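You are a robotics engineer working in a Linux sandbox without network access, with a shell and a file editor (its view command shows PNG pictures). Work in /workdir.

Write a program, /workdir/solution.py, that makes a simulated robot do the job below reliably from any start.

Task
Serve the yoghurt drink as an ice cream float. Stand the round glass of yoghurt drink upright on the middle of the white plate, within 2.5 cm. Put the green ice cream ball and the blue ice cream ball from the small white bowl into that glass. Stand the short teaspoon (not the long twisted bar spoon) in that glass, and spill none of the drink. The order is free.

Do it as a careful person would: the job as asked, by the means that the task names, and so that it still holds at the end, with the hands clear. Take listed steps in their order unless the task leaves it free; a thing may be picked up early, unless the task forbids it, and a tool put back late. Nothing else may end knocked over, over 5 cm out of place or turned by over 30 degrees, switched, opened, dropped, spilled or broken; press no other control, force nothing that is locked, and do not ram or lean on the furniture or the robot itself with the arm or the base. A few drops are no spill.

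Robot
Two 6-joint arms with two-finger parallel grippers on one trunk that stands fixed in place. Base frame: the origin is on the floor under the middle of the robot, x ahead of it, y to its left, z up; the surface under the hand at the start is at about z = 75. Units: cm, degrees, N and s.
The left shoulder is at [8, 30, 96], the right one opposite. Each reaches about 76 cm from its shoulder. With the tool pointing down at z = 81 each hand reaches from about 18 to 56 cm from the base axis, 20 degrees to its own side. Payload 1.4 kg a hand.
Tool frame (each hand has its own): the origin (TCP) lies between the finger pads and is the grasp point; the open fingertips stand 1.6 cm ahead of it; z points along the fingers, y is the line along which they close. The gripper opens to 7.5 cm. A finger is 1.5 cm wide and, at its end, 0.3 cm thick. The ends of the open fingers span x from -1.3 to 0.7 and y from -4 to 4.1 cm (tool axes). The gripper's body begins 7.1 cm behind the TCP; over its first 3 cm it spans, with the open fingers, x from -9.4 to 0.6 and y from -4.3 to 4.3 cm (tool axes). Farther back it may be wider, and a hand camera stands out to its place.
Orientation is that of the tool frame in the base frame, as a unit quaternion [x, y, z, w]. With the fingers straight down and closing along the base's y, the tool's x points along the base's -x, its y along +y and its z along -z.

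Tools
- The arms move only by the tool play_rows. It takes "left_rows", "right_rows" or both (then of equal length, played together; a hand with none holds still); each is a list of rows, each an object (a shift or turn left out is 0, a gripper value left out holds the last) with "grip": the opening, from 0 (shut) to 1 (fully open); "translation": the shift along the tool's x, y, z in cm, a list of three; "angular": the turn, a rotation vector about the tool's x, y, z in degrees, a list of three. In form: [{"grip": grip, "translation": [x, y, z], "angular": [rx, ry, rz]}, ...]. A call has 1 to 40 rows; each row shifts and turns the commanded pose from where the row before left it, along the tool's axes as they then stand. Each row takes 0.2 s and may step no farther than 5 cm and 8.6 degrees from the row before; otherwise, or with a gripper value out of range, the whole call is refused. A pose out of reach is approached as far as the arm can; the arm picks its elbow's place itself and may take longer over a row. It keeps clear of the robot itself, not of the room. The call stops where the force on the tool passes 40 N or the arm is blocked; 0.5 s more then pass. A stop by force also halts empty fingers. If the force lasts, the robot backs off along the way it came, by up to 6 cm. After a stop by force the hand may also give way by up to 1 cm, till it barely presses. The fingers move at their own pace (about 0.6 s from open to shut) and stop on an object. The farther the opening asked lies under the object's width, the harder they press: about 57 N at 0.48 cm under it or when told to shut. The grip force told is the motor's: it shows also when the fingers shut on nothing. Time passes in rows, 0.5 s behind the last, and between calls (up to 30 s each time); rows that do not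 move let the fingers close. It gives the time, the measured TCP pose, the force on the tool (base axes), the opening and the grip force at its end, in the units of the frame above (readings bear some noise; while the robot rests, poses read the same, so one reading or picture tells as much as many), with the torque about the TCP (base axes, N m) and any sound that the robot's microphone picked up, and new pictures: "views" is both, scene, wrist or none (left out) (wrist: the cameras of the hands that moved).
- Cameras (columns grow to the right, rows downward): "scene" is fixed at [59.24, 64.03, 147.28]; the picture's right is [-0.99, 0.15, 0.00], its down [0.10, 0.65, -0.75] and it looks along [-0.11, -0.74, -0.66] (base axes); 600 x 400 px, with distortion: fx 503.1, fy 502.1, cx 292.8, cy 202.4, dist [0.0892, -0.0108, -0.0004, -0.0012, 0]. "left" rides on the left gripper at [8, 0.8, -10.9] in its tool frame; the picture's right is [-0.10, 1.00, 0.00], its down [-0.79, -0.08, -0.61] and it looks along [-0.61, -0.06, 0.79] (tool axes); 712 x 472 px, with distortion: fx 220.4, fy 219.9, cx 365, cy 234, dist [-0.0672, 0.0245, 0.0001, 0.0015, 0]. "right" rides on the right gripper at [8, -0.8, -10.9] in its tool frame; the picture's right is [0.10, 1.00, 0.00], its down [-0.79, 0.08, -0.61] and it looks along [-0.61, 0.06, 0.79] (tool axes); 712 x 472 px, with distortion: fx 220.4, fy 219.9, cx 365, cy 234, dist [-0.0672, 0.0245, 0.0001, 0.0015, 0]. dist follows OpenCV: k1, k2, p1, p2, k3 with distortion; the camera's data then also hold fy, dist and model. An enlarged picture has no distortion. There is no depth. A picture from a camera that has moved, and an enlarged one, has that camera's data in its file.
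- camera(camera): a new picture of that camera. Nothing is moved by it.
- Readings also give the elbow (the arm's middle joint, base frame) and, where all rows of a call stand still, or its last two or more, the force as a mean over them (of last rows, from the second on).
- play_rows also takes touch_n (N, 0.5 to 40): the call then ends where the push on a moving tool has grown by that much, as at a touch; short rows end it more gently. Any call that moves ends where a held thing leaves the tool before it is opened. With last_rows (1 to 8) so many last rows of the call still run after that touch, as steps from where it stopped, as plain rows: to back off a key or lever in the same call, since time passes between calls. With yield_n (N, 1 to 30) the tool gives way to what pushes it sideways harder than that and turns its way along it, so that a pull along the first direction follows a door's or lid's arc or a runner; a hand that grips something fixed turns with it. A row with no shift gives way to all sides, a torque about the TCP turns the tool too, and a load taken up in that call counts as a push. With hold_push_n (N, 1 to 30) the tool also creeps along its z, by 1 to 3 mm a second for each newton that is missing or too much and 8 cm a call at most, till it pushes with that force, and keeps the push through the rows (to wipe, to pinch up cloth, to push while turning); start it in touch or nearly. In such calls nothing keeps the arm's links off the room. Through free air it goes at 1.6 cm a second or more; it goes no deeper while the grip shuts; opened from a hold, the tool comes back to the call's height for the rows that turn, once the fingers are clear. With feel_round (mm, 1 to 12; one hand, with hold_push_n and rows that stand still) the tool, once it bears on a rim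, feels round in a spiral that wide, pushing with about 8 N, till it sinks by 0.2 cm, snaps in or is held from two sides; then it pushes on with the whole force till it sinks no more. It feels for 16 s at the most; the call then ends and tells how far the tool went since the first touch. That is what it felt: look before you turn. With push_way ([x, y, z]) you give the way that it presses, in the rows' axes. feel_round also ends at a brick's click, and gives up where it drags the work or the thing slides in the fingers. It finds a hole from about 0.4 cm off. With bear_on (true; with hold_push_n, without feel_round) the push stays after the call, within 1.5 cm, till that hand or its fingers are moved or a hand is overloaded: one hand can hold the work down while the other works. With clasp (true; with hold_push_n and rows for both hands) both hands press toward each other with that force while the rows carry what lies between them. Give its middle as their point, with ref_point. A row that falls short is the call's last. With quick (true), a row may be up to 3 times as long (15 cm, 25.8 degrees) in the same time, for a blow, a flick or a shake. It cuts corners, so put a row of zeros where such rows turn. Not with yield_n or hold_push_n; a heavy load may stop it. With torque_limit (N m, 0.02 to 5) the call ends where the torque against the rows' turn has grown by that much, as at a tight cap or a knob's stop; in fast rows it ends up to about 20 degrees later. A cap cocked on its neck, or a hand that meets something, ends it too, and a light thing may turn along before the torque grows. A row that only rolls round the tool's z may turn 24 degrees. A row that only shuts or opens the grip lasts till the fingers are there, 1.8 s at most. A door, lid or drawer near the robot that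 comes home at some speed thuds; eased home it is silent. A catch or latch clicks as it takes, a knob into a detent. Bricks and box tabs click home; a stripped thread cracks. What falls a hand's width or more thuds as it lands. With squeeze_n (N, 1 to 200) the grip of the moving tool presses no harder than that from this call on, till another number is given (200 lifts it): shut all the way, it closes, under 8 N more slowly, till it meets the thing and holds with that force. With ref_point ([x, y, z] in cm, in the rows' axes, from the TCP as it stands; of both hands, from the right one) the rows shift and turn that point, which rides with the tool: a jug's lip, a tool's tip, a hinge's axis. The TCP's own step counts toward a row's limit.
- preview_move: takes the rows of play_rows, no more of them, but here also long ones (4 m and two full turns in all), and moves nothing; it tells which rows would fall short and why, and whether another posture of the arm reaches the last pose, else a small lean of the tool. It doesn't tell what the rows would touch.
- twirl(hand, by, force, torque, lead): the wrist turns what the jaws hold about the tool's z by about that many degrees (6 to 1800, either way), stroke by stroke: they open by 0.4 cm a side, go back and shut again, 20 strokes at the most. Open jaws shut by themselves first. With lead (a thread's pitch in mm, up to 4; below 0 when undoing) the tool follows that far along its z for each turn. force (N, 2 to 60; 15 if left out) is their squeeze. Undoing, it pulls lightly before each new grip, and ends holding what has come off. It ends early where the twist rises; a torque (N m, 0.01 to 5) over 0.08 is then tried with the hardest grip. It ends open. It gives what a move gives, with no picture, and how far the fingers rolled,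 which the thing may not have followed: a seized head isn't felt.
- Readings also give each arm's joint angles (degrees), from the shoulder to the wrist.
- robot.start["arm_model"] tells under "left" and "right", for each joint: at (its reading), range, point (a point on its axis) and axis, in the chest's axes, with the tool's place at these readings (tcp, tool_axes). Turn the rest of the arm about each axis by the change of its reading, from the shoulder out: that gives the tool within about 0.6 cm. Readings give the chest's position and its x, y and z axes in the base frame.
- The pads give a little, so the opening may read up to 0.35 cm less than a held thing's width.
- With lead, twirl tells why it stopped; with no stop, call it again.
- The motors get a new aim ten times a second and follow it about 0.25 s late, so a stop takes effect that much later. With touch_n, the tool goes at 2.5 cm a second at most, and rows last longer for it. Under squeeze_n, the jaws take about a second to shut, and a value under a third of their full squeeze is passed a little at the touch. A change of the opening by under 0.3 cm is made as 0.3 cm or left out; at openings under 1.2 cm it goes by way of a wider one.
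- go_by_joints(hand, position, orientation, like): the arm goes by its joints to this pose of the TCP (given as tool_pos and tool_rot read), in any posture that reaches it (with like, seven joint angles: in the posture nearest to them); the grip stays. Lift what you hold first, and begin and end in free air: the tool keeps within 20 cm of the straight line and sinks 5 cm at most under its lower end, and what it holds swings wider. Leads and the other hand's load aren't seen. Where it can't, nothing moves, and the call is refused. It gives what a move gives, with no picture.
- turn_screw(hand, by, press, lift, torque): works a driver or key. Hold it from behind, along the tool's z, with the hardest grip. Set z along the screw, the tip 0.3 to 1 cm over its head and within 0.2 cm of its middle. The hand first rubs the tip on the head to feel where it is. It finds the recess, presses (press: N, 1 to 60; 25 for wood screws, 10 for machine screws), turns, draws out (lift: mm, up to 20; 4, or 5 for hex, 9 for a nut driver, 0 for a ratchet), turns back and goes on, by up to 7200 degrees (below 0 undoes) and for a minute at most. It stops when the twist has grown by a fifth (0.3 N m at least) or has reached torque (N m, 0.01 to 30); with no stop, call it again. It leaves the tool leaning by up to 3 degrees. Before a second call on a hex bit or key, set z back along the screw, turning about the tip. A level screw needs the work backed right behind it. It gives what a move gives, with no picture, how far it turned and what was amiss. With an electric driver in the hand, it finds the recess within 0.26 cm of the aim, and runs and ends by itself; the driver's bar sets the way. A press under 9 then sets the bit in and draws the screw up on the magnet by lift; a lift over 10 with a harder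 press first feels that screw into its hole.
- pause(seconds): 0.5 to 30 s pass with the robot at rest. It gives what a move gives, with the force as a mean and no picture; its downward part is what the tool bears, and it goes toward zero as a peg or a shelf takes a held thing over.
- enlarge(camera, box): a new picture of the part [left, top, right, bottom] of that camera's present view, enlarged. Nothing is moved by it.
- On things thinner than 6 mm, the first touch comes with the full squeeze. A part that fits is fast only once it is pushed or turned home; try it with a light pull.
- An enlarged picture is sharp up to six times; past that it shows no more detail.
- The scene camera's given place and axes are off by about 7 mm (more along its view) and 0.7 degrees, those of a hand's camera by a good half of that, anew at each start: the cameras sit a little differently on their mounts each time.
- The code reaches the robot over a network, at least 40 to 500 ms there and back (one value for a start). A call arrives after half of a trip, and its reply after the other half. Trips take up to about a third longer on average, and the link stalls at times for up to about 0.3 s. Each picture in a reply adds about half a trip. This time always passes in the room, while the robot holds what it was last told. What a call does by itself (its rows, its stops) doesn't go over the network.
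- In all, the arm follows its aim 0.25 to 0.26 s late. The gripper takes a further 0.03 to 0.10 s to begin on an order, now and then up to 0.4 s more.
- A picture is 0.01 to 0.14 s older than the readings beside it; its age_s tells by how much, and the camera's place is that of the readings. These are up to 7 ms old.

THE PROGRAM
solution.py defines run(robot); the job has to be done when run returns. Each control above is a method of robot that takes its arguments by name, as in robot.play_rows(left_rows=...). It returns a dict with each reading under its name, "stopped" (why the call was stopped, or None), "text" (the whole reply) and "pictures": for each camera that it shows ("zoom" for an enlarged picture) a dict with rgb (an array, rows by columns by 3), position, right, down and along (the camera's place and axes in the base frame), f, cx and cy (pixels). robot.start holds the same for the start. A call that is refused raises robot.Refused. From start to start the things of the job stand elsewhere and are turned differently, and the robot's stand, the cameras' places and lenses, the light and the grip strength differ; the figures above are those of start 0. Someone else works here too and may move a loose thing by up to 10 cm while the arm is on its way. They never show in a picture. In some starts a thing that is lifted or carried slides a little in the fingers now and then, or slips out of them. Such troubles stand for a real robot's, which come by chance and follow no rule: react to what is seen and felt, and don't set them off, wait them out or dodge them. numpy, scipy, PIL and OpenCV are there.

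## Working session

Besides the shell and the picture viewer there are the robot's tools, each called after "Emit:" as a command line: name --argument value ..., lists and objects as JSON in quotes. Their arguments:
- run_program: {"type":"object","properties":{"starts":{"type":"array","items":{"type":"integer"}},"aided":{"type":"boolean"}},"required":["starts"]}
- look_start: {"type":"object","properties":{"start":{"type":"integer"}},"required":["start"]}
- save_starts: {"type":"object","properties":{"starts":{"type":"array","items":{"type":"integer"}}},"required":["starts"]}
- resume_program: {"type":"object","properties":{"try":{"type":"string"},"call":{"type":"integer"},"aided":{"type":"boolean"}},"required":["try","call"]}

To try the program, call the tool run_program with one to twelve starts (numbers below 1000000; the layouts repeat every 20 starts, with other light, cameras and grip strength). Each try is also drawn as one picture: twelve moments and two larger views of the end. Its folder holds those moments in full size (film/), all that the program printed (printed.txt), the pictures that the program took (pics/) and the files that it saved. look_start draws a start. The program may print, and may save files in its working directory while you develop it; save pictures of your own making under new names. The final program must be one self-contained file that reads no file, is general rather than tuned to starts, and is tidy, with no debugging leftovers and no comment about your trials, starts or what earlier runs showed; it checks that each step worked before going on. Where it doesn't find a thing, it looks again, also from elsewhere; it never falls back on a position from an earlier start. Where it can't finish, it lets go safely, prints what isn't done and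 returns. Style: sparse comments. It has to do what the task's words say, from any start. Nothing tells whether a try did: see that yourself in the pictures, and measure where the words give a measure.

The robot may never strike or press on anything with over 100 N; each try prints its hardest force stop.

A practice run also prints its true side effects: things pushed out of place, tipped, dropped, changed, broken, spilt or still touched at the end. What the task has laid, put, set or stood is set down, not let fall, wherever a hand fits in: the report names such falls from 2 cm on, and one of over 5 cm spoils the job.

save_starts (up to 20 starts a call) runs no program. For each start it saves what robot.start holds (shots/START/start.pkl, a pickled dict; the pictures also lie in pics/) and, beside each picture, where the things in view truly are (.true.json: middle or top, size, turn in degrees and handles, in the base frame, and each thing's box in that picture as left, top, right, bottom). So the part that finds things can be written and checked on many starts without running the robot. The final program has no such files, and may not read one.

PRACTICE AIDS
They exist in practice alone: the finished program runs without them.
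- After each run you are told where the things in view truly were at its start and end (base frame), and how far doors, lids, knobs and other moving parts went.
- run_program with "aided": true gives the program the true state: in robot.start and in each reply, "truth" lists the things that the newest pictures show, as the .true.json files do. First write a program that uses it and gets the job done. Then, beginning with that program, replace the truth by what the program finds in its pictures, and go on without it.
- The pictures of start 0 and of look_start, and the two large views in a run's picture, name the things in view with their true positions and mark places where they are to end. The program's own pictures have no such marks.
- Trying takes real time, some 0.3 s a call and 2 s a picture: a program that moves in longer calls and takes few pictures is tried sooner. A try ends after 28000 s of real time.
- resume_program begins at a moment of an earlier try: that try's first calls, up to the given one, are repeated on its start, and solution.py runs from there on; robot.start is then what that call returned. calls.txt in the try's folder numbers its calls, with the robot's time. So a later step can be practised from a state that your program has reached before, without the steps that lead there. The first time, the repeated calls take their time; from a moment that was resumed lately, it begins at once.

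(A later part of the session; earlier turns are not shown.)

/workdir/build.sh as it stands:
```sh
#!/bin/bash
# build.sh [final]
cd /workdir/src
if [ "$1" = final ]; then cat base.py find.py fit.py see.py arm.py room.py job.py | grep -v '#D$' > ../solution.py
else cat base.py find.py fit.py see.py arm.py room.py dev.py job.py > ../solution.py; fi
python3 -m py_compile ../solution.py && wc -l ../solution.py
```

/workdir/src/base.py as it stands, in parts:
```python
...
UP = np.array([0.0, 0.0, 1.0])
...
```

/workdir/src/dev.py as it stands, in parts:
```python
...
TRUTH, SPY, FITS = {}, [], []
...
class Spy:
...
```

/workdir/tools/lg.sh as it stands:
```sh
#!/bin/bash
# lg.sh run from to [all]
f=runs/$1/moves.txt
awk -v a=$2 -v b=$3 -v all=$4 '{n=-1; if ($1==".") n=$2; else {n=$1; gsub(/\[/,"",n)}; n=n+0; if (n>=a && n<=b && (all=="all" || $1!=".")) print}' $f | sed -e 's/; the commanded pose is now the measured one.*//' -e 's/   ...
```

View /workdir/runs/036_start53/film.png

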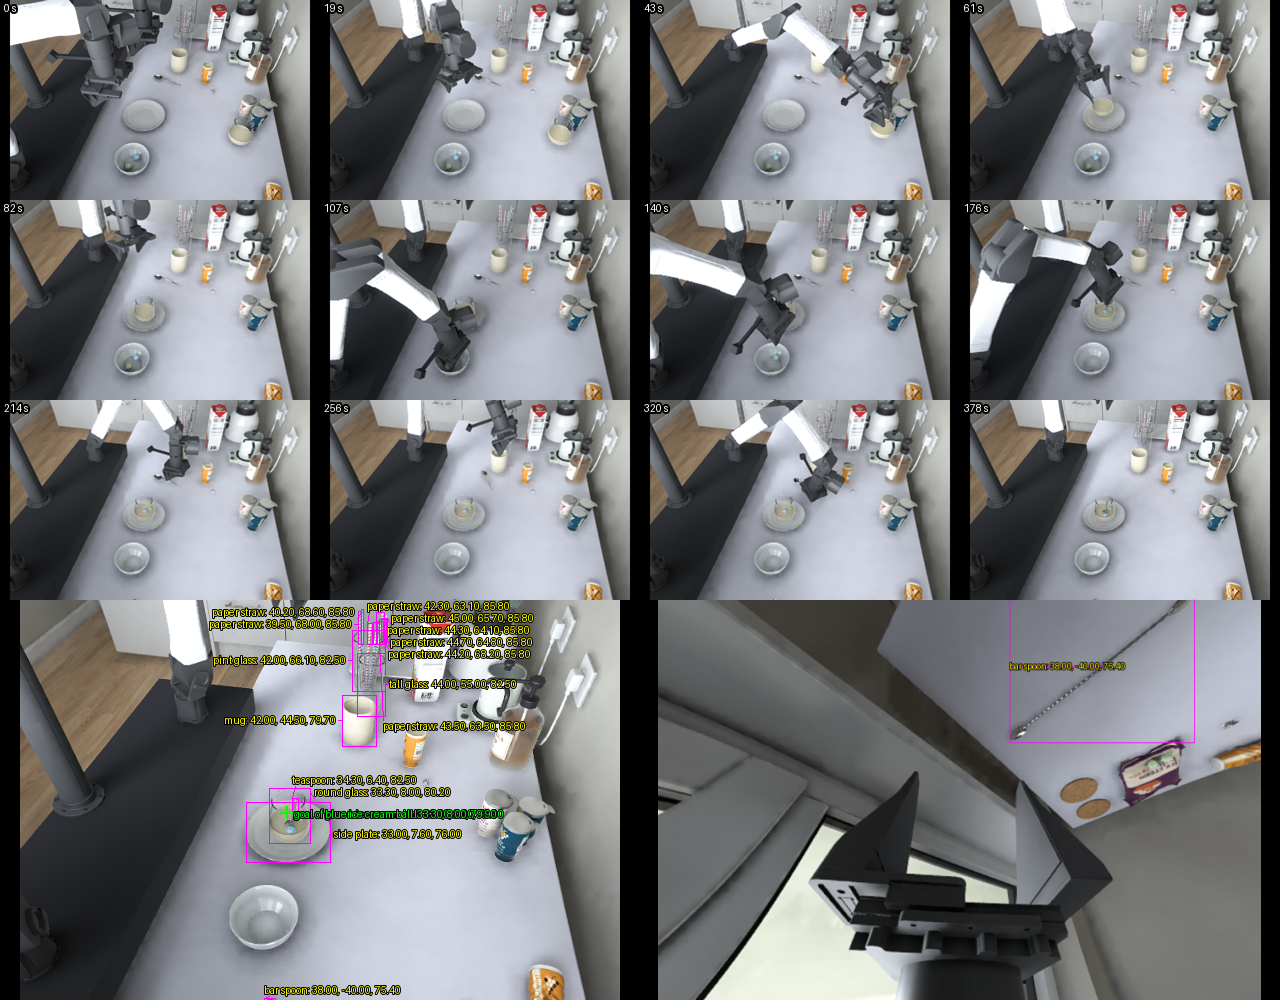

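```bash
cd /workdir; W=170 tools/lg.sh 036_start51 14 60 all
```

```text
 . 14 r n=5 p=[ 69.59 -10.31 85.37] lag=[0.13 0.17 0.83] [ 0.4 -1. 0.2] F=[-12.6, -3.3, 1.2] w=7.5 0.1 
 . 15 r n=1 p=[ 69.63 -10.32 85.4 ] lag=[0.16 0.21 1.06] [ 0.3 -1. 0.2] F=[-1.1, -0.6, 1.6] w=7.5 0.1 
 . 16 r n=1 p=[ 69.63 -10.36 85.32] lag=[0.19 0.2 1.21] [ 0.4 -1. 0.2] F=[-3.0, -0.4, 1.4] w=7.5 0.0 
[17 25s] fit glass [ 69.74 -10.25 77.16] tilt [-3.6 5.1] score 0.76 d=[-0.56 0.65 2.16] tcp [ 69.56 -10.36 85.27]
 . 18 r n=6 p=[ 69.62 -10.32 85.32] lag=[0.18 0.24 1.21] [ 0.4 -1. 0.3] F=[-5.9, -2.2, 0.9] w=7.15 32.6 
[19 28s] fit glass [ 69.8 -10.28 77.11] tilt [-3.6 5.4] score 0.74 d=[-0.5 0.72 2.11] tcp [ 69.55 -10.31 85.25]
[20 28s] fit glass [ 69.79 -10.29 77.1 ] tilt [-3.6 5.4] score 0.74 d=[-0.51 0.71 2.1 ] tcp [ 69.55 -10.31 85.24]
[20 28s] held [5.97 0.17 5.53] [-0.75 -0.03 -0.66]
 . 21 r n=6 p=[ 69.18 -10.54 85.53] lag=[ 0.22 0.17 -1.08] [0. 0.2 0.4] F=[6.7, 2.4, -1.8] w=7.15 32.4 
 . 22 r n=6 p=[ 67.87 -10.83 85.72] lag=[-1.05 -0.18 -3.39] [-1.3 4.3 0.2] F=[1.0, -0.2, -2.8] w=7.15 31.7 
 . 23 r n=6 p=[ 68.62 -10.65 87.47] lag=[-1.3 -0.36 -4.14] [-1.7 5.3 0.1] F=[4.9, 1.3, -3.4] w=7.15 32.2 
 . 24 r n=3 p=[ 69.5 -10.36 89.77] lag=[-0.95 -0.25 -2.82] [-1.4 4.1 0. ] F=[-6.5, -1.8, -4.2] w=7.15 32.0 
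 . 25 r n=8 p=[ 60.44 -10.37 88.42] lag=[-0.97 -0.64 -2.84] [-1.6 4.4 -0.8] F=[8.1, 2.3, -3.9] w=7.15 31.7 
[26 38s] fit glass [ 60.7 -10.3 80.17] tilt [-4.2 4.7] score 0.73 d=[-0.6 0.8 2.47] tcp [ 60.34 -10.4 88.3 ]
[26 38s] held [5.87 0.15 5.64] [-0.75 -0.03 -0.66]
 . 27 r n=8 p=[53.48 -9.54 90.45] lag=[ 1.12 -0.29 -0.84] [-0.3 1. -1.2] F=[-2.2, -0.4, -1.1] w=1.25 0.1 stopped in row 7 (right hand): the held thing left the tool
[28 44s] trouble the right arm halted: stopped in row 7 (right hand): the held thing left the tool
 . 29 r n=4 p=[53.48 -9.52 90.46] lag=[0. 0.02 0.01] [0. 0. 0.] F=[-0.1, -0.8, -1.2] w=7.5 0.0 
 . 30 r n=9 p=[ 48.86 -11.55 91.71] lag=[-0.05 -0.04 0.45] [ 0.5 -0.5 0.1] F=[-11.2, -4.2, -3.3] w=7.5 0.1 
[31 48s] fit glass [ 57.51 -10.18 75.67] tilt [-2.9 5.3] score 0.71 d=[-0.39 0.72 0.67] tcp [ 48.83 -11.5 91.72]
[31 48s] afloat [0.0, 0.0] ['glass']
[31 48s] fit plate [ 58.63 -10.58 75.1 ] tilt [0.1 0.1] score 0.09 d=[24.63 -0.58 0.1 ] tcp [ 48.83 -11.5 91.72]
[31 48s] fit plate [62.08 -8.66 75.12] tilt [-0. 0.1] score 0.17 d=[28.08 1.34 0.12] tcp [ 48.83 -11.5 91.72]
 . 32 r n=8 p=[ 51.7 -18.56 88.78] lag=[-0.1 0.11 -0.46] [-0.5 0.8 -0.5] F=[5.5, 1.4, 0.3] w=7.5 0.0 
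[33 52s] fit glass [ 57.95 -11.06 76.07] tilt [-2.6 4.6] score 0.78 d=[ 0.05 -0.16 1.07] tcp [ 51.6 -18.64 88.72]
[33 52s] afloat [0.0, 0.0] ['glass']
[33 52s] fit plate [ 61.5 -10.29 75.7 ] tilt [-0.3 0.3] score 0.21 d=[27.5 -0.29 0.7 ] tcp [ 51.6 -18.64 88.72]
[33 52s] fit plate [61.98 -8.96 75.56] tilt [-0. 0.1] score 0.14 d=[27.98 1.04 0.56] tcp [ 51.6 -18.64 88.72]
 . 34 r n=15 p=[50.54 -9.16 91.64] lag=[ 0.05 -0.09 0.43] [ 0.4 -0.6 0.1] F=[-3.0, -1.7, -0.8] w=7.5 0.1 
[35 58s] fit glass [57.81 -9.86 76.1 ] tilt [-3.7 4.4] score 0.7 d=[-0.09 1.04 1.1 ] tcp [50.56 -9.09 91.64]
[35 58s] afloat [0.0, 0.0] ['glass']
[35 58s] fit plate [60.29 -8.74 75.67] tilt [-0.2 0.5] score 0.08 d=[26.29 1.26 0.67] tcp [50.56 -9.09 91.64]
[35 58s] fit plate [62.56 -6.94 75.56] tilt [-0.2 0.2] score 0.18 d=[28.56 3.06 0.56] tcp [50.56 -9.09 91.64]
 . 36 r n=10 p=[ 30.65 -16.79 102.55] lag=[ 0.26 0.19 -0.05] [-0.2 -0.4 -0.6] F=[4.6, 2.3, 2.2] w=7.5 0.1 
 . 37 r n=16 p=[ 23.76 -51.24 102.49] lag=[-0. -0.06 -0.11] [-0. 0.3 0.2] F=[0.5, -0.2, 0.0] w=7.5 0.0 
[38 66s] guess plate 0.7 [33.2 -9.2] d=[-0.8 0.8]
 . 39 r n=17 p=[ 28.02 -13.1 102.67] lag=[ 0.14 -0. 0.07] [ 0.3 -0. -0.5] F=[1.0, 1.6, 1.8] w=7.5 0.0 
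 . 40 r n=5 p=[ 30.93 -10.8 92.1 ] lag=[0.16 0.07 0.47] [ 0.5 -0.6 -0.1] F=[0.0, -0.5, 3.3] w=7.5 0.0 
[41 72s] fit plate [33.55 -8.7 75.3 ] tilt [-4.3 4.2] score 0.77 d=[-0.45 1.3 0.3 ] tcp [ 30.87 -10.83 92.08]
 . 42 r n=8 p=[ 49.67 -12.97 94.85] lag=[-0.22 -0.03 0.1 ] [-0.3 0.1 0.2] F=[-6.6, -1.1, -1.3] w=7.5 0.1 
[43 75s] fit glass [ 57.38 -10.45 76.52] tilt [-3.7 5.5] score 0.74 d=[-0.52 0.45 1.52] tcp [ 49.59 -13.01 94.81]
 . 44 r n=5 p=[ 52.84 -12.12 89.42] lag=[-0.48 -0.03 0.23] [-0. 0.3 0.1] F=[-5.7, -0.8, 0.6] w=7.5 0.0 
[45 77s] fit glass [ 57.42 -10.32 76.78] tilt [-3.3 4.8] score 0.69 d=[-0.48 0.58 1.78] tcp [ 52.78 -12.1 89.37]
 . 46 r n=3 p=[ 55.67 -11. 87.22] lag=[-0.25 0.06 0.38] [-0.1 -0.1 0.1] F=[-8.3, -3.0, -0.7] w=7.5 0.0 
[47 79s] fit glass [ 57.29 -10.25 76.86] tilt [-2.6 4.7] score 0.62 d=[-0.61 0.65 1.86] tcp [ 55.64 -11.06 87.17]
 . 48 r n=5 p=[ 57.33 -10.19 85.05] lag=[-0.21 0.12 0.4 ] [ 0.2 -0.1 0.3] F=[-9.4, -3.6, 1.5] w=7.5 0.1 
[49 82s] fit glass [57.29 -9.98 76.74] tilt [-2.9 5.1] score 0.69 d=[-0.61 0.92 1.74] tcp [ 57.27 -10.18 84.97]
 . 50 r n=6 p=[ 57.4 -10.14 85.05] lag=[-0.14 0.17 0.4 ] [ 0.3 -0.1 0.1] F=[-3.9, -1.8, 1.5] w=7.12 31.7 
[51 84s] fit glass [ 57.33 -10.18 76.85] tilt [-3.1 4.8] score 0.63 d=[-0.67 0.82 1.85] tcp [ 57.3 -10.16 85.01]
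[52 84s] fit glass [ 57.34 -10.12 76.81] tilt [-3.3 5.1] score 0.68 d=[-0.66 0.88 1.81] tcp [ 57.31 -10.16 85.01]
[52 84s] held [5.14 0.17 6.39] [-0.63 -0.02 -0.77]
 . 53 r n=6 p=[ 56.39 -10.52 85.26] lag=[-0.68 -0.02 -1.89] [-0.7 2.3 0.1] F=[1.6, -0.1, -4.2] w=7.12 31.9 
 . 54 r n=6 p=[ 56.63 -10.5 87.17] lag=[-0.99 -0.2 -2.48] [-1.2 3.6 0.2] F=[4.7, 1.8, -2.9] w=7.12 31.4 
 . 55 r n=3 p=[ 56.75 -10.49 88.18] lag=[-1.17 -0.36 -2.54] [-1.6 4.1 0. ] F=[2.1, 1.5, -4.3] w=7.12 31.5 
 . 56 r n=7 p=[ 49.49 -10.18 88.96] lag=[-0.69 -0.63 -1.83] [-1.7 3.7 -0.7] F=[5.7, 1.5, -2.1] w=7.12 32.0 
[57 93s] fit glass [ 49.59 -10.08 80.57] tilt [-4.6 4.8] score 0.69 d=[-0.51 1.02 2.07] tcp [ 49.4 -10.19 88.88]
[57 93s] held [5.03 0.15 6.62] [-0.63 -0.02 -0.78]
 . 58 r n=7 p=[41.51 -9.43 88.84] lag=[-0.62 -0.54 -1.35] [-1.7 2.8 -0.9] F=[7.0, 3.9, -2.8] w=7.12 31.6 
[59 96s] fit glass [41.82 -9.37 80.43] tilt [-4.9 2. ] score 0.67 d=[-0.38 1.03 1.93] tcp [41.4 -9.53 88.75]
[59 96s] held [5.09 0.21 6.59] [-0.65 -0.04 -0.76]
 . 60 r n=8 p=[33.17 -9. 87.96] lag=[-0.62 -0.61 -1.15] [-2. 2.7 -0.7] F=[3.9, 2.8, -2.0] w=7.12 31.9 
```

```bash
cd /workdir; W=150 tools/lg.sh 036_start53 163 229 all | grep -v "^ *\. 1[789][0-9] " | head -70
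```

```text
 . 163 l n=2 p=[39.8 29.89 77.49] lag=[ 0.09 -0.3 0.45] [-0.4 -0.3 0. ] F=[-2.5, -0.6, 1.8] w=3.25 0.2 
 . 164 l n=2 p=[39.8 29.9 76.98] lag=[ 0.02 -0.28 0.34] [-0.4 -0.3 0. ] F=[-1.4, -1.1, 2.6] w=3.25 0.0 
 . 165 l n=2 p=[39.82 29.89 76.96] lag=[-0.03 -0.28 0.72] [-0.5 -0.1 0. ] F=[-3.6, 1.3, 4.6] w=3.25 0.7 
 . 166 l n=2 p=[39.85 29.88 76.95] lag=[ 0. -0.29 1.11] [-0.4 0.1 0.1] F=[-4.5, 0.4, 5.7] w=3.25 0.1 
[166 271s] spoon touch True [-0.06 0. 0.25]
 . 167 l n=6 p=[39.76 29.99 76.87] lag=[-0.09 -0.18 1.03] [ 0.2 0.6 -0.2] F=[-1.8, -0.7, 3.6] w=0.68 37.3 
 . 168 l n=2 p=[39.9 30.05 76.88] lag=[ 0.05 -0.12 1.04] [ 0.4 0.2 -0.4] F=[-0.4, -1.4, 4.6] w=1.29 0.1 
 . 169 l n=6 p=[39.82 30.06 76.88] lag=[-0.03 -0.11 1.04] [ 0.3 0.4 -0.3] F=[-1.4, -1.3, 4.1] w=0.72 9.6 
[172 284s] trouble the left arm halted: stopped in row 12 (left hand): the held thing left the tool
[175 288s] fit glass [33.1 8.79 75.13] tilt [ 0.5 -1.4] score 0.59 d=[-0.2 0.79 -0.47] tcp [30.2 10.24 93.54]
[175 288s] afloat [0.77, 0.38] ['blue', 'glass', 'green', 'spoon']
[176 288s] handle 0.01 False
[176 288s] fit plate [32.88 8.26 74.39] tilt [-0.9 -0.8] score 0.67 d=[-0.12 0.66 -0.61] tcp [30.2 10.24 93.54]
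[176 288s] off the middle [0.23 0.53 0.74]
[178 293s] fit glass [33.15 8.74 75.51] tilt [-1.1 -1. ] score 0.66 d=[-0.15 0.74 -0.09] tcp [30.83 8.21 93.65]
[178 293s] afloat [0.95, 0.66] ['blue', 'glass', 'green', 'spoon']
[179 293s] handle 0.04 False
[179 293s] fit plate [32.93 8.13 74.77] tilt [-0.4 -1. ] score 0.73 d=[-0.07 0.53 -0.23] tcp [30.83 8.21 93.65]
[179 293s] off the middle [0.22 0.61 0.74]
[181 299s] fit glass [33.14 8.66 74.98] tilt [ 0.8 -2.9] score 0.72 d=[-0.16 0.66 -0.62] tcp [25.19 17.58 93.63]
[181 299s] afloat [0.91, 0.58] ['blue', 'glass', 'green', 'spoon']
[182 299s] handle 0.01 False
[182 299s] fit plate [33.25 7.98 74.2 ] tilt [-0.3 -0.9] score 0.71 d=[ 0.25 0.38 -0.8 ] tcp [25.19 17.58 93.63]
[182 299s] off the middle [-0.12 0.68 0.77]
[184 304s] fit spoon [36.2 27.84 75. ] 132 score 0.78 d=[-0.7 -0.16 0.3 ] -1 tcp [35.86 30.01 93.53]
[188 313s] fit spoon [36.2 28.59 75. ] 132 score 0.84 d=[-0.7 0.59 0.3 ] -1 tcp [38.91 24.83 86.95]
[188 313s] spoon plan left (-3.9, 25, 1, 0) False True
[190 316s] fit spoon [36.28 28.79 75. ] 133 score 0.86 d=[-0.62 0.79 0.3 ] 0 tcp [38.99 25.33 80.44]
[196 323s] spoon touch True [0.03 0.05 0.44]
 . 200 l n=20 p=[29.13 14.08 97.55] lag=[ 0. 0.09 -0.01] [0.4 0.4 0.2] F=[2.8, -2.1, 3.0] w=0.82 11.7 
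[201 336s] scoop 0.67 [8.64 0.04 6.17] was [9.13 0. 6.43]
[201 336s] fit glass [33.12 8.78 74.69] tilt [ 1.9 -2.4] score 0.66 d=[-0.18 0.78 -0.91] tcp [29.11 14.01 97.56]
[201 336s] TRUE spoon [29.1, 13.9, 94.8] yaw 113.0 tilt 103 [87.8, 101.8]
 . 202 l n=5 p=[30.64 10.74 95.76] lag=[-0.39 0.27 -0.46] [ 0.4 1. -0.2] F=[-3.5, 2.7, -3.0] w=0.82 12.1 
 . 203 l n=1 p=[31.23 10.42 96.36] lag=[-0.19 0.12 -0.31] [ 0. 0.5 -0.1] F=[-2.7, 1.2, -1.7] w=0.82 11.6 
[204 340s] scoop 0.68 [8.55 0.05 5.55] was [8.64 0.04 6.17]
[204 340s] fit glass [33.16 8.75 74.89] tilt [ 1.4 -2. ] score 0.69 d=[-0.14 0.75 -0.71] tcp [31.22 10.41 96.37]
[204 340s] TRUE spoon [31.1, 10.1, 93.7] yaw 115.0 tilt 103 [86.7, 100.7]
 . 205 l n=4 p=[33.46 7.5 95.83] lag=[-0.42 0.29 -0.41] [ 0.4 0.9 -0.2] F=[-3.2, 2.1, -1.6] w=0.82 11.9 
 . 206 l n=1 p=[33.75 7.32 96.06] lag=[-0.36 0.29 -0.29] [ 0.3 0.7 -0.2] F=[-2.0, 1.9, -2.4] w=0.82 11.9 
 . 207 l n=3 p=[34.11 7.07 96.06] lag=[0.04 0.04 0.41] [-0.3 -0. -0.1] F=[0.7, 0.7, 1.5] w=0.82 11.5 
 . 208 l n=3 p=[34.08 7.04 95.33] lag=[0.01 0.01 0.38] [-0.2 0. -0.1] F=[-0.1, 0.5, 2.9] w=0.82 12.1 
 . 209 l n=3 p=[33.91 7.22 94.57] lag=[0.08 0.02 0.32] [-0.2 0.2 -0.3] F=[0.4, -0.1, 2.6] w=0.82 12.1 
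 . 210 l n=3 p=[33.77 7.28 93.89] lag=[0.07 0.02 0.34] [-0.2 0. -0.1] F=[1.5, 0.1, 2.4] w=0.82 11.4 
 . 211 l n=3 p=[33.65 7.34 93.16] lag=[0. 0.05 0.31] [-0.2 0. -0.1] F=[0.8, 1.1, 2.3] w=0.82 12.3 
 . 212 l n=3 p=[33.74 7.27 92.5 ] lag=[ 0.07 -0.01 0.35] [-0.2 0. -0.1] F=[0.2, 0.9, 1.8] w=0.82 11.4 
 . 213 l n=3 p=[33.65 7.34 91.7 ] lag=[0.02 0.03 0.25] [-0.2 0. -0.1] F=[3.6, -0.7, 2.2] w=0.82 12.0 
[214 353s] scoop 0.66 [8.56 0.04 5.52] was [8.55 0.05 5.55]
[214 353s] fit glass [33.29 8.71 75.06] tilt [ 1.7 -2. ] score 0.67 d=[-0.01 0.71 -0.54] tcp [33.62 7.35 91.68]
[214 353s] TRUE spoon [33.5, 7.1, 89.0] yaw 114.0 tilt 102 [82.0, 96.0]
 . 215 l n=9 p=[33.32 7.64 87.72] lag=[-0.02 -0.14 0.27] [-0.1 0.1 -0.1] F=[0.6, -0.1, 3.3] w=0.82 11.6 
 . 216 l n=2 p=[33.36 7.75 87.21] lag=[-0.01 -0.13 0.21] [-0.1 0.1 0. ] F=[0.4, -1.9, 3.1] w=0.82 12.3 
 . 217 l n=2 p=[33.33 7.82 86.73] lag=[-0.04 -0.09 0.18] [-0.1 0.1 0. ] F=[-0.6, -0.9, 2.0] w=0.82 11.4 
 . 218 l n=2 p=[33.28 7.83 86.33] lag=[-0.11 -0.08 0.23] [-0.1 0.2 -0.1] F=[-0.6, -0.7, 2.0] w=0.82 11.6 
 . 219 l n=2 p=[33.45 7.73 85.81] lag=[ 0.02 -0.16 0.16] [-0.1 0.1 0. ] F=[0.8, -1.4, 1.7] w=0.82 11.3 
 . 220 l n=2 p=[33.38 7.78 85.44] lag=[ 0. -0.16 0.24] [-0.2 0.1 0. ] F=[-0.7, -0.3, 2.7] w=0.82 11.8 
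[220 363s] spoon in False [ 0.02 -0.03 0.34]
[221 363s] TRUE spoon [33.2, 7.4, 82.9] yaw 114.0 tilt 102 [75.9, 89.9]
 . 222 l n=4 p=[33.37 7.78 85.43] lag=[-0.01 -0.16 0.23] [-0.1 0.2 0.2] F=[0.2, -1.0, 1.9] w=3.12 0.0 
 . 223 l n=7 p=[32. 9.78 88.62] lag=[ 0.12 -0.16 -0.08] [-0.1 -0. 0.4] F=[1.2, -1.6, -1.8] w=3.12 0.0 
 . 224 l n=4 p=[30.58 11.63 93.51] lag=[-0.1 0.09 -0.57] [0.3 0.6 0.4] F=[-0.4, -2.8, -3.9] w=3.12 0.0 
 . 225 l n=8 p=[29.33 11.83 93.45] lag=[-0.04 0.07 -0.05] [-0.4 -0. -0.1] F=[0.5, 0.3, -1.2] w=7.49 0.1 
[226 371s] fit glass [32.98 8.86 75.47] tilt [-0.3 -1.7] score 0.59 d=[-0.32 0.86 -0.13] tcp [29.3 11.82 93.44]
[226 371s] afloat [0.82, 0.55] ['blue', 'glass', 'green', 'spoon']
[227 371s] handle 0.21 True
[227 371s] fit plate [33.01 8.36 74.75] tilt [ 0.1 -1.3] score 0.71 d=[ 0.01 0.76 -0.25] tcp [29.3 11.82 93.44]
[227 371s] off the middle [-0.03 0.49 0.72]
 . 228 l n=4 p=[ 27.72 13.15 102.79] lag=[-0.08 0.16 0.17] [-0.4 -0.3 -0.1] F=[-2.5, 2.6, -3.1] w=7.49 0.0 
 . 229 l n=17 p=[ 23.69 51.07 102.48] lag=[-0.08 -0.1 -0.14] [ 0. 0.3 -0.1] F=[-1.9, -4.2, -4.5] w=7.49 0.0 
[229 378s] spent {'play_rows': (175, 1237), 'camera': (49, 109), 'pause': (1, 3), 'enlarge': (4, 13)} 1428
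```

```bash
cd /workdir; W=150 tools/lg.sh 036_start51 208 216 all; W=150 tools/lg.sh 036_start53 169 172 all; for s in 48 50 51 53 55 56; do echo == $s; grep -A7 "spoon touch" runs/036_start$s/moves.txt | grep -o "n=[0-9]* \|w=.*\|spoon touch.*" | cut -c1-50 | tr '\n' ' '; echo; done
```

```text
 . 208 l n=2 p=[26.9 10.32 76.7 ] lag=[-0.32 -0.24 0.77] [-0.7 0.2 -0. ] F=[-2.1, 2.5, 9.1] w=3.2 0.0 
 . 209 l n=2 p=[26.9 10.34 76.67] lag=[-0.32 -0.22 1.14] [-1.3 0.5 -0. ] F=[-2.6, 4.7, 14.0] w=3.2 0.0 
[209 353s] spoon touch True [-0.09 -0.01 -0.04]
 . 210 l n=6 p=[27.22 10.12 76.66] lag=[-0. -0.44 1.13] [-2.1 0. 0.1] F=[-1.3, 3.3, 10.1] w=0.72 29.0 
 . 211 l n=2 p=[27.36 10.09 76.68] lag=[ 0.14 -0.47 1.15] [-2.1 -0.3 -0. ] F=[-0.3, 4.0, 10.2] w=1.23 0.3 
 . 212 l n=6 p=[27.2 10.1 76.66] lag=[-0.02 -0.46 1.13] [-2. 0.1 0.1] F=[-2.2, 4.5, 10.5] w=0.78 7.3 
 . 213 l n=3 p=[27.2 10.1 76.66] lag=[-0.02 -0.46 1.13] [-2. 0.1 0.1] F=[-2.3, 5.6, 11.5] w=0.78 7.5 
 . 214 l n=13 p=[26.61 10.57 87. ] lag=[-0.61 0.01 -0.87] [ 0.2 1. -0.4] F=[1.5, 0.8, 1.0] w=0.0 4.8 stopped in row 13 (left hand): the held thing lef
[215 366s] trouble the left arm halted: stopped in row 13 (left hand): the held thing left the tool
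 . 216 l n=1 p=[26.35 10.65 87.58] lag=[-0.25 0.08 -0.42] [ 0.3 0.8 -0.1] F=[0.4, 0.1, -1.9] w=0.0 5.0 
 . 169 l n=6 p=[39.82 30.06 76.88] lag=[-0.03 -0.11 1.04] [ 0.3 0.4 -0.3] F=[-1.4, -1.3, 4.1] w=0.72 9.6 
 . 170 l n=3 p=[39.82 30.06 76.88] lag=[-0.03 -0.11 1.04] [ 0.3 0.4 -0.3] F=[-0.8, -0.8, 3.5] w=0.72 9.2 
 . 171 l n=13 p=[39.58 30.21 86.23] lag=[-0.27 0.04 -1.73] [ 0.6 0.9 -0.2] F=[0.4, -0.7, -0.3] w=0.0 14.4 stopped in row 12 (left hand): the held thin
[172 284s] trouble the left arm halted: stopped in row 12 (left hand): the held thing left the tool
== 48
spoon touch True [-0.08  0.05 -0.14] n=6  w=0.75 35.5   n=2  w=1.35 0.1   n=6  w=0.8 5.4   n=2  w=1.3 0.0   n=6  w=0.78 9.5   n=3  w=0.78 9.1   n=13  w=0.78 9.1   
== 50
spoon touch True [ 0.01 -0.02  0.35] n=6  w=0.6 11.8   n=3  w=0.6 11.5   n=5  w=0.23 12.3   n=19  w=0.23 12.3   n=2  w=0.23 11.9   n=2  w=0.23 12.6   n=2  w=0.23 12.2   spoon touch True [0.02 0.01 0.17] n=6  w=0.72 34.6   n=2  w=1.31 0.1   n=6  w=0.77 7.7   n=3  w=0.77 7.9   n=13  w=0.77 8.2   n=16  w=0.77 7.3   
== 51
spoon touch True [ 0.05 -0.01  1.16] n=6  w=0.57 13.4   n=3  w=0.57 13.3   n=4  w=0.57 12.8   n=7  w=0.57 13.1   n=2  w=0.57 13.0   n=2  w=0.57 12.7   n=2  w=0.57 13.3   spoon touch True [-0.09 -0.01 -0.04] n=6  w=0.72 29.0   n=2  w=1.23 0.3   n=6  w=0.78 7.3   n=3  w=0.78 7.5   n=13  w=0.0 4.8 stopped in row 13 (left hand): the held  n=1  w=0.0 5.0   spoon touch True [ 0.02 -0.05 -0.12] n=6  w=0.7 37.4   n=2  w=1.3 0.0   n=6  w=0.78 8.0   n=3  w=0.78 8.0   n=13  w=0.75 8.0   n=34  w=0.75 7.7   
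== 53
spoon touch True [ 0.05  0.01 -0.03] n=6  w=0.61 13.4   n=3  w=0.61 13.8   n=5  w=0.61 13.3   n=9  w=0.61 13.1   n=2  w=0.61 13.5   n=2  w=0.61 13.0   n=2  w=0.61 13.6   spoon touch True [-0.06  0.    0.25] n=6  w=0.68 37.3   n=2  w=1.29 0.1   n=6  w=0.72 9.6   n=3  w=0.72 9.2   n=13  w=0.0 14.4 stopped in row 12 (left hand): the held n=2  w=0.0 14.4   spoon touch True [0.03 0.05 0.44] n=6  w=0.82 12.3   n=3  w=0.82 11.9   n=12  w=0.82 11.3   n=20  w=0.82 11.7   
== 55
spoon touch True [-0.02 -0.01 -0.04] n=6  w=0.64 44.2   n=2  w=1.22 0.1   n=6  w=0.67 4.2   n=2  w=1.18 0.0   n=6  w=0.61 51.2   n=2  w=1.2 0.0   n=6  w=0.67 4.4   spoon touch True [ 0.    0.1  -0.04] n=6  w=0.21 20.0   n=3  w=0.21 19.2   n=13  w=0.21 20.2   n=29  w=0.21 19.6   n=6  w=0.21 19.2   
== 56
spoon touch True [ 0.05 -0.03 -0.13] n=6  w=0.65 21.2   n=3  w=0.65 21.5   n=5  w=0.61 20.9   n=9  w=0.61 20.9   n=2  w=0.61 20.5   n=2  w=0.61 20.1   n=2  w=0.61 20.6   spoon touch True [0.05 0.03 0.25] n=6  w=0.75 14.9   n=3  w=0.75 14.5   n=13  w=0.73 14.5   n=33  w=0.73 14.6   
```

```bash
cd /workdir; for f in runs/0[12]*/moves.txt runs/03*/moves.txt; do grep -B1 -H "left the tool" $f | grep -v trouble | grep -v '^--' | sed -e 's/lag=.*\] w=/ w=/' -e 's/stopped in//' -e 's/: the held.*//' -e 's/runs.//' -e 's/moves.txt//' -e 's/  */ /g' | cut -c1-110 | paste - - | awk '{print}' | cut -c1-200; done | head -50; cat src/e7.py | head -40
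```

```text
011_start11/- . 145 l n=6 p=[27.17 7.2 76.75] w=0.7 45.2 	011_start11/: . 147 l n=13 p=[26.68 7.54 85.84] w=0.0 41.8 row 11 (left hand)
011_start2/- . 196 r n=6 p=[45.91 8.65 76.7 ] w=0.73 40.1 	011_start2/: . 198 r n=13 p=[45.29 8.16 84.63] w=0.0 46.0 row 11 (right hand)
013_start10/-[63 109s] at ball [-0.03 0.27 -0.14]	013_start10/: . 65 r n=6 p=[ 33.12 -16.33 77.32] w=1.78 6.0 row 3 (right hand)
013_start10/-[77 134s] at ball [-0.14 0.12 0.03]	013_start10/: . 79 r n=6 p=[ 34.58 -12.3 77.15] w=1.81 5.6 row 5 (right hand)
013_start11/-[60 87s] at ball [ 0.03 -0.07 0.05]	013_start11/: . 62 r n=6 p=[ 33.26 -30.56 77.52] w=1.98 3.4 row 3 (right hand)
013_start11/-[73 110s] at ball [0.24 0.08 0.07]	013_start11/: . 75 r n=6 p=[ 34.98 -26.61 77.81] w=1.81 6.4 row 4 (right hand)
013_start11/-[87 132s] at ball [ 0.09 0.01 -0.02]	013_start11/: . 89 r n=6 p=[ 31.94 -26.54 77.92] w=1.81 5.9 row 4 (right hand)
013_start11/-[101 155s] at ball [-0.07 -0.09 0.17]	013_start11/: . 103 r n=6 p=[ 35.14 -26.46 77.43] w=1.98 0.0 row 4 (right hand)
013_start11/-[115 176s] at ball [-0.09 -0.06 0.06]	013_start11/: . 117 r n=6 p=[ 31.39 -29.17 77.71] w=1.81 6.0 row 5 (right hand)
013_start11/- . 156 r n=6 p=[ 33.64 -27.41 77.55] w=2.11 0.1 	013_start11/: . 157 r n=6 p=[ 33.62 -27.4 77.53] w=1.58 5.3 row 3 (right hand)
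013_start11/- . 171 r n=6 p=[ 33.63 -27.44 77.67] w=2.03 0.1 	013_start11/: . 172 r n=6 p=[ 33.62 -27.45 77.65] w=1.67 2.2 row 5 (right hand)
013_start11/- . 186 r n=6 p=[ 33.46 -27.26 77.61] w=2.01 0.0 	013_start11/: . 187 r n=6 p=[ 33.53 -27.27 77.61] w=1.65 2.6 row 4 (right hand)
013_start11/- . 201 r n=6 p=[ 33.41 -27.53 77.63] w=2.07 0.1 	013_start11/: . 202 r n=6 p=[ 33.38 -27.56 77.64] w=1.81 0.0 row 4 (right hand)
013_start13/-[62 103s] at ball [-0. -0.05 -0. ]	013_start13/: . 64 r n=6 p=[ 33.16 -17.05 77.4 ] w=1.77 6.4 row 5 (right hand)
013_start13/-[75 125s] at ball [-0.09 0.21 0.13]	013_start13/: . 77 r n=6 p=[ 34.77 -13.08 77.1 ] w=1.77 5.7 row 4 (right hand)
013_start13/- . 109 r n=6 p=[ 33.76 -12.52 77.26] w=2.01 0.0 	013_start13/: . 110 r n=6 p=[ 33.72 -12.56 77.18] w=1.58 5.5 row 4 (right hand)
013_start13/- . 156 r n=6 p=[ 32.97 -11.3 77.23] w=1.98 0.1 	013_start13/: . 157 r n=6 p=[ 32.98 -11.4 77.14] w=1.8 0.0 row 4 (right hand)
013_start13/- . 236 l n=2 p=[34.44 7.57 86.19] w=0.71 32.9 	013_start13/: . 237 l n=2 p=[34.27 7.69 85.55] w=0.0 45.7 row 2 (left hand)
013_start14/-[60 97s] at ball [0.15 0.02 0.08]	013_start14/: . 62 r n=6 p=[ 33.02 -31.03 77.1 ] w=1.87 6.1 row 5 (right hand)
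013_start14/-[73 121s] at ball [0.23 0.18 0.18]	013_start14/: . 75 r n=6 p=[ 30.87 -28.89 77.49] w=1.82 6.8 row 5 (right hand)
013_start14/-[87 143s] at ball [ 0.04 -0.01 0.18]	013_start14/: . 89 r n=6 p=[ 32.54 -31.88 77.39] w=1.98 2.7 row 5 (right hand)
013_start19/-[65 109s] at ball [-0.03 0.01 0. ]	013_start19/: . 67 r n=6 p=[ 32.55 -26.07 77.39] w=1.8 8.4 row 5 (right hand)
013_start19/- . 105 r n=6 p=[ 31.79 -25.91 77.4 ] w=2.02 0.1 	013_start19/: . 106 r n=6 p=[ 31.82 -25.9 77.4 ] w=1.67 2.7 row 4 (right hand)
013_start19/- . 120 r n=6 p=[ 31.66 -25.55 77.35] w=2.01 0.0 	013_start19/: . 121 r n=6 p=[ 31.63 -25.53 77.29] w=1.63 0.0 row 5 (right hand)
013_start2/-[60 116s] at ball [0.09 0.15 0.14]	013_start2/: . 62 r n=6 p=[ 32.88 -26.23 77.69] w=1.99 3.4 row 3 (right hand)
013_start2/-[74 145s] at ball [0.26 0.04 0.1 ]	013_start2/: . 76 r n=6 p=[ 34.96 -22.3 77.34] w=1.99 3.5 row 4 (right hand)
013_start2/-[88 173s] at ball [-0.03 0.1 0.15]	013_start2/: . 90 r n=6 p=[ 32.53 -26.04 77.94] w=1.96 2.9 row 4 (right hand)
013_start2/-[102 204s] at ball [-0.02 0.2 -0.06]	013_start2/: . 104 r n=6 p=[ 34.74 -21.85 77.2 ] w=1.78 8.2 row 3 (right hand)
013_start2/-[117 237s] at ball [ 0.02 -0.07 0.13]	013_start2/: . 119 r n=6 p=[ 35.31 -25.99 77.19] w=1.88 5.5 row 4 (right hand)
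013_start2/-[160 319s] at ball [0.04 0.17 0.13]	013_start2/: . 162 r n=6 p=[ 35.73 -25.37 77.33] w=1.99 0.1 row 4 (right hand)
013_start2/- . 175 r n=6 p=[ 36.53 -27.04 78.31] w=2.11 0.0 	013_start2/: . 176 r n=6 p=[ 36.47 -27.05 78.18] w=1.63 5.9 row 4 (right hand)
013_start2/- . 225 l n=6 p=[42.11 17.21 79.31] w=0.57 30.5 	013_start2/: . 226 l n=22 p=[43.17 14.3 81.31] w=0.0 45.8 row 17 (left hand)
013_start2/- . 258 l n=3 p=[27.36 -9.6 95.77] w=0.72 39.7 	013_start2/: . 259 l n=3 p=[27.48 -9.75 95.37] w=0.04 0.1 row 3 (left hand)
013_start3/-[60 95s] at ball [-0.27 0.03 0.12]	013_start3/: . 62 r n=6 p=[ 37.43 -26.38 77.79] w=1.66 5.9 row 4 (right hand)
013_start3/-[75 120s] at ball [0.17 0.09 0.06]	013_start3/: . 77 r n=6 p=[ 39.48 -22.27 77.58] w=2.0 3.1 row 3 (right hand)
013_start3/- . 93 r n=6 p=[ 36.49 -25.75 77.35] w=2.04 0.1 	013_start3/: . 94 r n=6 p=[ 36.42 -25.75 77.3 ] w=1.7 0.0 row 4 (right hand)
013_start3/-[131 216s] at ball [0.26 0.1 0.06]	013_start3/: . 133 r n=6 p=[ 37.49 -26.48 77.32] w=2.0 0.0 row 4 (right hand)
013_start3/- . 169 r n=6 p=[ 37.77 -26.9 77.3 ] w=2.11 0.0 	013_start3/: . 170 r n=6 p=[ 37.94 -26.83 77.29] w=1.59 2.5 row 2 (right hand)
013_start3/- . 245 r n=6 p=[ 36.93 -27.01 77.38] w=2.04 0.0 	013_start3/: . 246 r n=6 p=[ 37.01 -26.99 77.35] w=1.66 2.1 row 5 (right hand)
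013_start5/-[57 99s] at ball [ 0.04 -0.05 0.01]	013_start5/: . 59 r n=6 p=[ 33.29 -25.47 77.58] w=1.77 5.4 row 4 (right hand)
013_start5/-[70 125s] at ball [0.04 0.17 0.07]	013_start5/: . 72 r n=6 p=[ 35.12 -21.25 77.7 ] w=1.8 5.5 row 3 (right hand)
013_start5/-[85 151s] at ball [-0.12 -0.07 -0.03]	013_start5/: . 87 r n=6 p=[ 31.1 -22.09 77.8 ] w=1.98 2.8 row 3 (right hand)
013_start5/-[124 223s] at ball [-0.2 -0.07 0.07]	013_start5/: . 126 r n=6 p=[ 35.97 -21.68 77.74] w=1.65 3.6 row 4 (right hand)
013_start5/- . 140 r n=6 p=[ 35.65 -22.26 78.47] w=2.07 0.1 	013_start5/: . 141 r n=6 p=[ 35.65 -22.27 78.46] w=1.68 1.7 row 4 (right hand)
013_start5/- . 156 r n=6 p=[ 35.54 -21.57 77.57] w=2.1 0.1 	013_start5/: . 157 r n=6 p=[ 35.55 -21.57 77.56] w=1.71 0.2 row 2 (right hand)
013_start6/-[87 147s] at ball [ 0.06 -0.1 0.03]	013_start6/: . 89 r n=6 p=[ 34.45 -12.13 77.67] w=1.79 6.0 row 3 (right hand)
013_start6/-[102 169s] at ball [-0.08 -0.09 0.11]	013_start6/: . 104 r n=6 p=[ 33.86 -11.94 77.63] w=1.98 1.9 row 3 (right hand)
013_start6/-[117 192s] at ball [ 0.02 -0.1 0.13]	013_start6/: . 119 r n=6 p=[ 34.07 -12.06 77.6 ] w=1.98 2.5 row 2 (right hand)
013_start6/-[145 244s] at ball [ 0. -0. 0.15]	013_start6/: . 147 r n=6 p=[ 31.55 -15.54 77.53] w=2.02 0.0 row 4 (right hand)
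013_start6/- . 162 r n=6 p=[ 31.49 -15.06 77.46] w=1.95 0.1 	013_start6/: . 163 r n=6 p=[ 31.45 -15.08 77.42] w=1.7 1.4 row 5 (right hand)


def run(robot):
    from collections import Counter
    robot = Spy(robot)
    job = Job(robot)
    job.survey()

    def z(name):
        robot.camera(camera='scene')
        return TRUTH[NAMES[name]]['centre'][2]

    def soft(f, *a, **k):
        with contextlib.suppress(Trouble):
            f(*a, **k)

    def seize(arm, name, *a):
        p = arm.p
        soft(arm.grip, 2.8, squeeze_n=200)
        for target in (2.36, 2.28, 2.2):
            out = []
            for k in range(12):
                soft(arm.grip, (2.7, 2.73, 2.77, 2.8)[k % 4])
                soft(arm.grip, target, wait=1)
                out.append(f'{arm.width:.2f}/{arm.force:.1f}')
            soft(arm.shift, 4.5 * UP, step=1.0)
            seen = arm.look().in_hand(name)
            up = z(name)
            print(name, target, ' '.join(out), '| up', round(arm.p[2] - p[2], 1), round(up - 76.7, 1), seen)
            if up < 76.6:
                break
            if up < 77.5:
                soft(arm.grip, 3.6)
                arm.reach(p + 0.6 * UP, step=0.5, within=0.3, slack=1.1)
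                soft(arm.grip, 2.8)
            soft(arm.reach, p, step=0.4, within=0.2, slack=1.2)
        soft(arm.grip, 3.0)
        raise Trouble('over')
    job.seize = seize
    for colour in BALLS:
```

```bash
cd /workdir; cat > src/e11.py <<'E'


def run(robot):
    robot = Spy(robot)
    r = robot.pause(seconds=0.5)
    R = Rot.from_quat(r['left_tool_rot']).as_matrix()
    for k in range(9):
        r = robot.play_rows(left_rows=[{'translation': (R.T @ (0.8 * UP)).tolist()}] * 2)
        robot.camera(camera='left')
        t = TRUTH.get('teaspoon')
        print(r['left_tool_pos'], r['left_gripper_width'], r['left_finger_force'], r['stopped'], t and (t['centre'], t['tilt'], t['foot_top_z']))
        if r['stopped']:
            break
E
cd src; cat base.py find.py fit.py see.py arm.py room.py dev.py job.py e11.py > ../solution.py; cd ..; sed -n 165,173p runs/036_start53/calls.txt | cut -c1-150
```

```text
165 270.0 s play_rows
166 271.1 s play_rows
167 274.6 s play_rows
168 275.6 s play_rows
169 277.6 s play_rows
170 278.9 s play_rows
171 282.2 s play_rows
172 283.9 s pause
173 284.9 s play_rows
```

Emit:
resume_program --try "036_start53" --call 170 --aided true

```text
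start 53: the program ran to its end; ended at 287 s after 11 calls; force stops 0; side effects: none; picture: runs/037_start53/film.png
truly, at the start (base frame, cm): round glass middle [70.2, 4.1, 79.6], turned -90.0 degrees; side plate middle [33.0, 7.6, 76.0], turned 86.0 degrees; green ice cream ball middle [33.0, -16.0, 76.7], turned -90.0 degrees; blue ice cream ball middle [35.0, -12.0, 76.7], turned -90.0 degrees; teaspoon middle [38.5, 32.0, 75.7], turned 165.0 degrees; glass top [70.2, 4.1, 75.4], turned -90.0 degrees; small bowl middle [34.0, -14.0, 77.3], turned -90.0 degrees; mug middle [42.0, 44.5, 79.7], turned 110.0 degrees; opened yoghurt bottle middle [56.5, 35.0, 79.9], turned 80.0 degrees; crumpled foil lid middle [60.1, 28.2, 75.3], turned -38.0 degrees
truly, at the end (base frame, cm): round glass middle [33.3, 8.0, 80.2], turned -115.0 degrees; side plate middle [33.0, 7.6, 76.0], turned 86.0 degrees; teaspoon middle [35.6, 26.0, 75.7], turned 143.0 degrees; glass top [33.3, 8.0, 76.0], turned -115.0 degrees; mug middle [42.0, 44.5, 79.7], turned 110.0 degrees; opened yoghurt bottle middle [56.5, 35.0, 79.9], turned 80.0 degrees; crumpled foil lid middle [60.1, 28.2, 75.3], turned -38.0 degrees; tall glass middle [44.0, 55.0, 82.5], turned -90.0 degrees; bar spoon middle [38.0, -40.0, 75.4], turned -90.0 degrees; paper straw middle [42.3, 63.1, 85.8], turned -84.0 degrees; paper straw middle [43.5, 63.5, 85.8], turned -50.0 degrees; paper straw middle [44.3, 64.1, 85.8], turned -37.0 degrees; paper straw middle [44.7, 64.8, 85.8], turned -26.0 degrees; white yoghurt bottle middle [72.6, 15.9, 79.9], turned 110.0 degrees; foil lid of the white yoghurt bottle middle [72.9, 16.0, 84.6]; pint glass middle [42.0, 66.1, 82.5], turned -90.0 degrees
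truly, parts that move: syrup pump slides from 0 (shut) to 13 (open) mm: -0 at the start, -0 to -0 on the way, -0 at the end
[39.78, 30.09, 76.97] 0.72 8.6 None ([38.3, 32.8, 75.8], 21, [74.6, 77.0])
[39.67, 30.25, 78.51] 0.72 8.6 None ([38.2, 33.0, 77.4], 21, [76.2, 78.6])
[39.62, 30.25, 79.98] 0.72 8.4 None ([38.0, 33.0, 78.7], 21, [77.5, 79.9])
[39.66, 30.21, 81.64] 0.72 9.0 None ([38.1, 33.0, 80.4], 21, [79.2, 81.6])
[39.68, 30.22, 83.26] 0.0 4.0 stopped in row 2 (left hand): the held thing left the tool; the commanded pose is now the measured one ([35.6, 26.1, 75.7], 2, [75.0, 76.5])
```

```bash
cd /workdir; ./build.sh
```

```text
1680 ../solution.py
```

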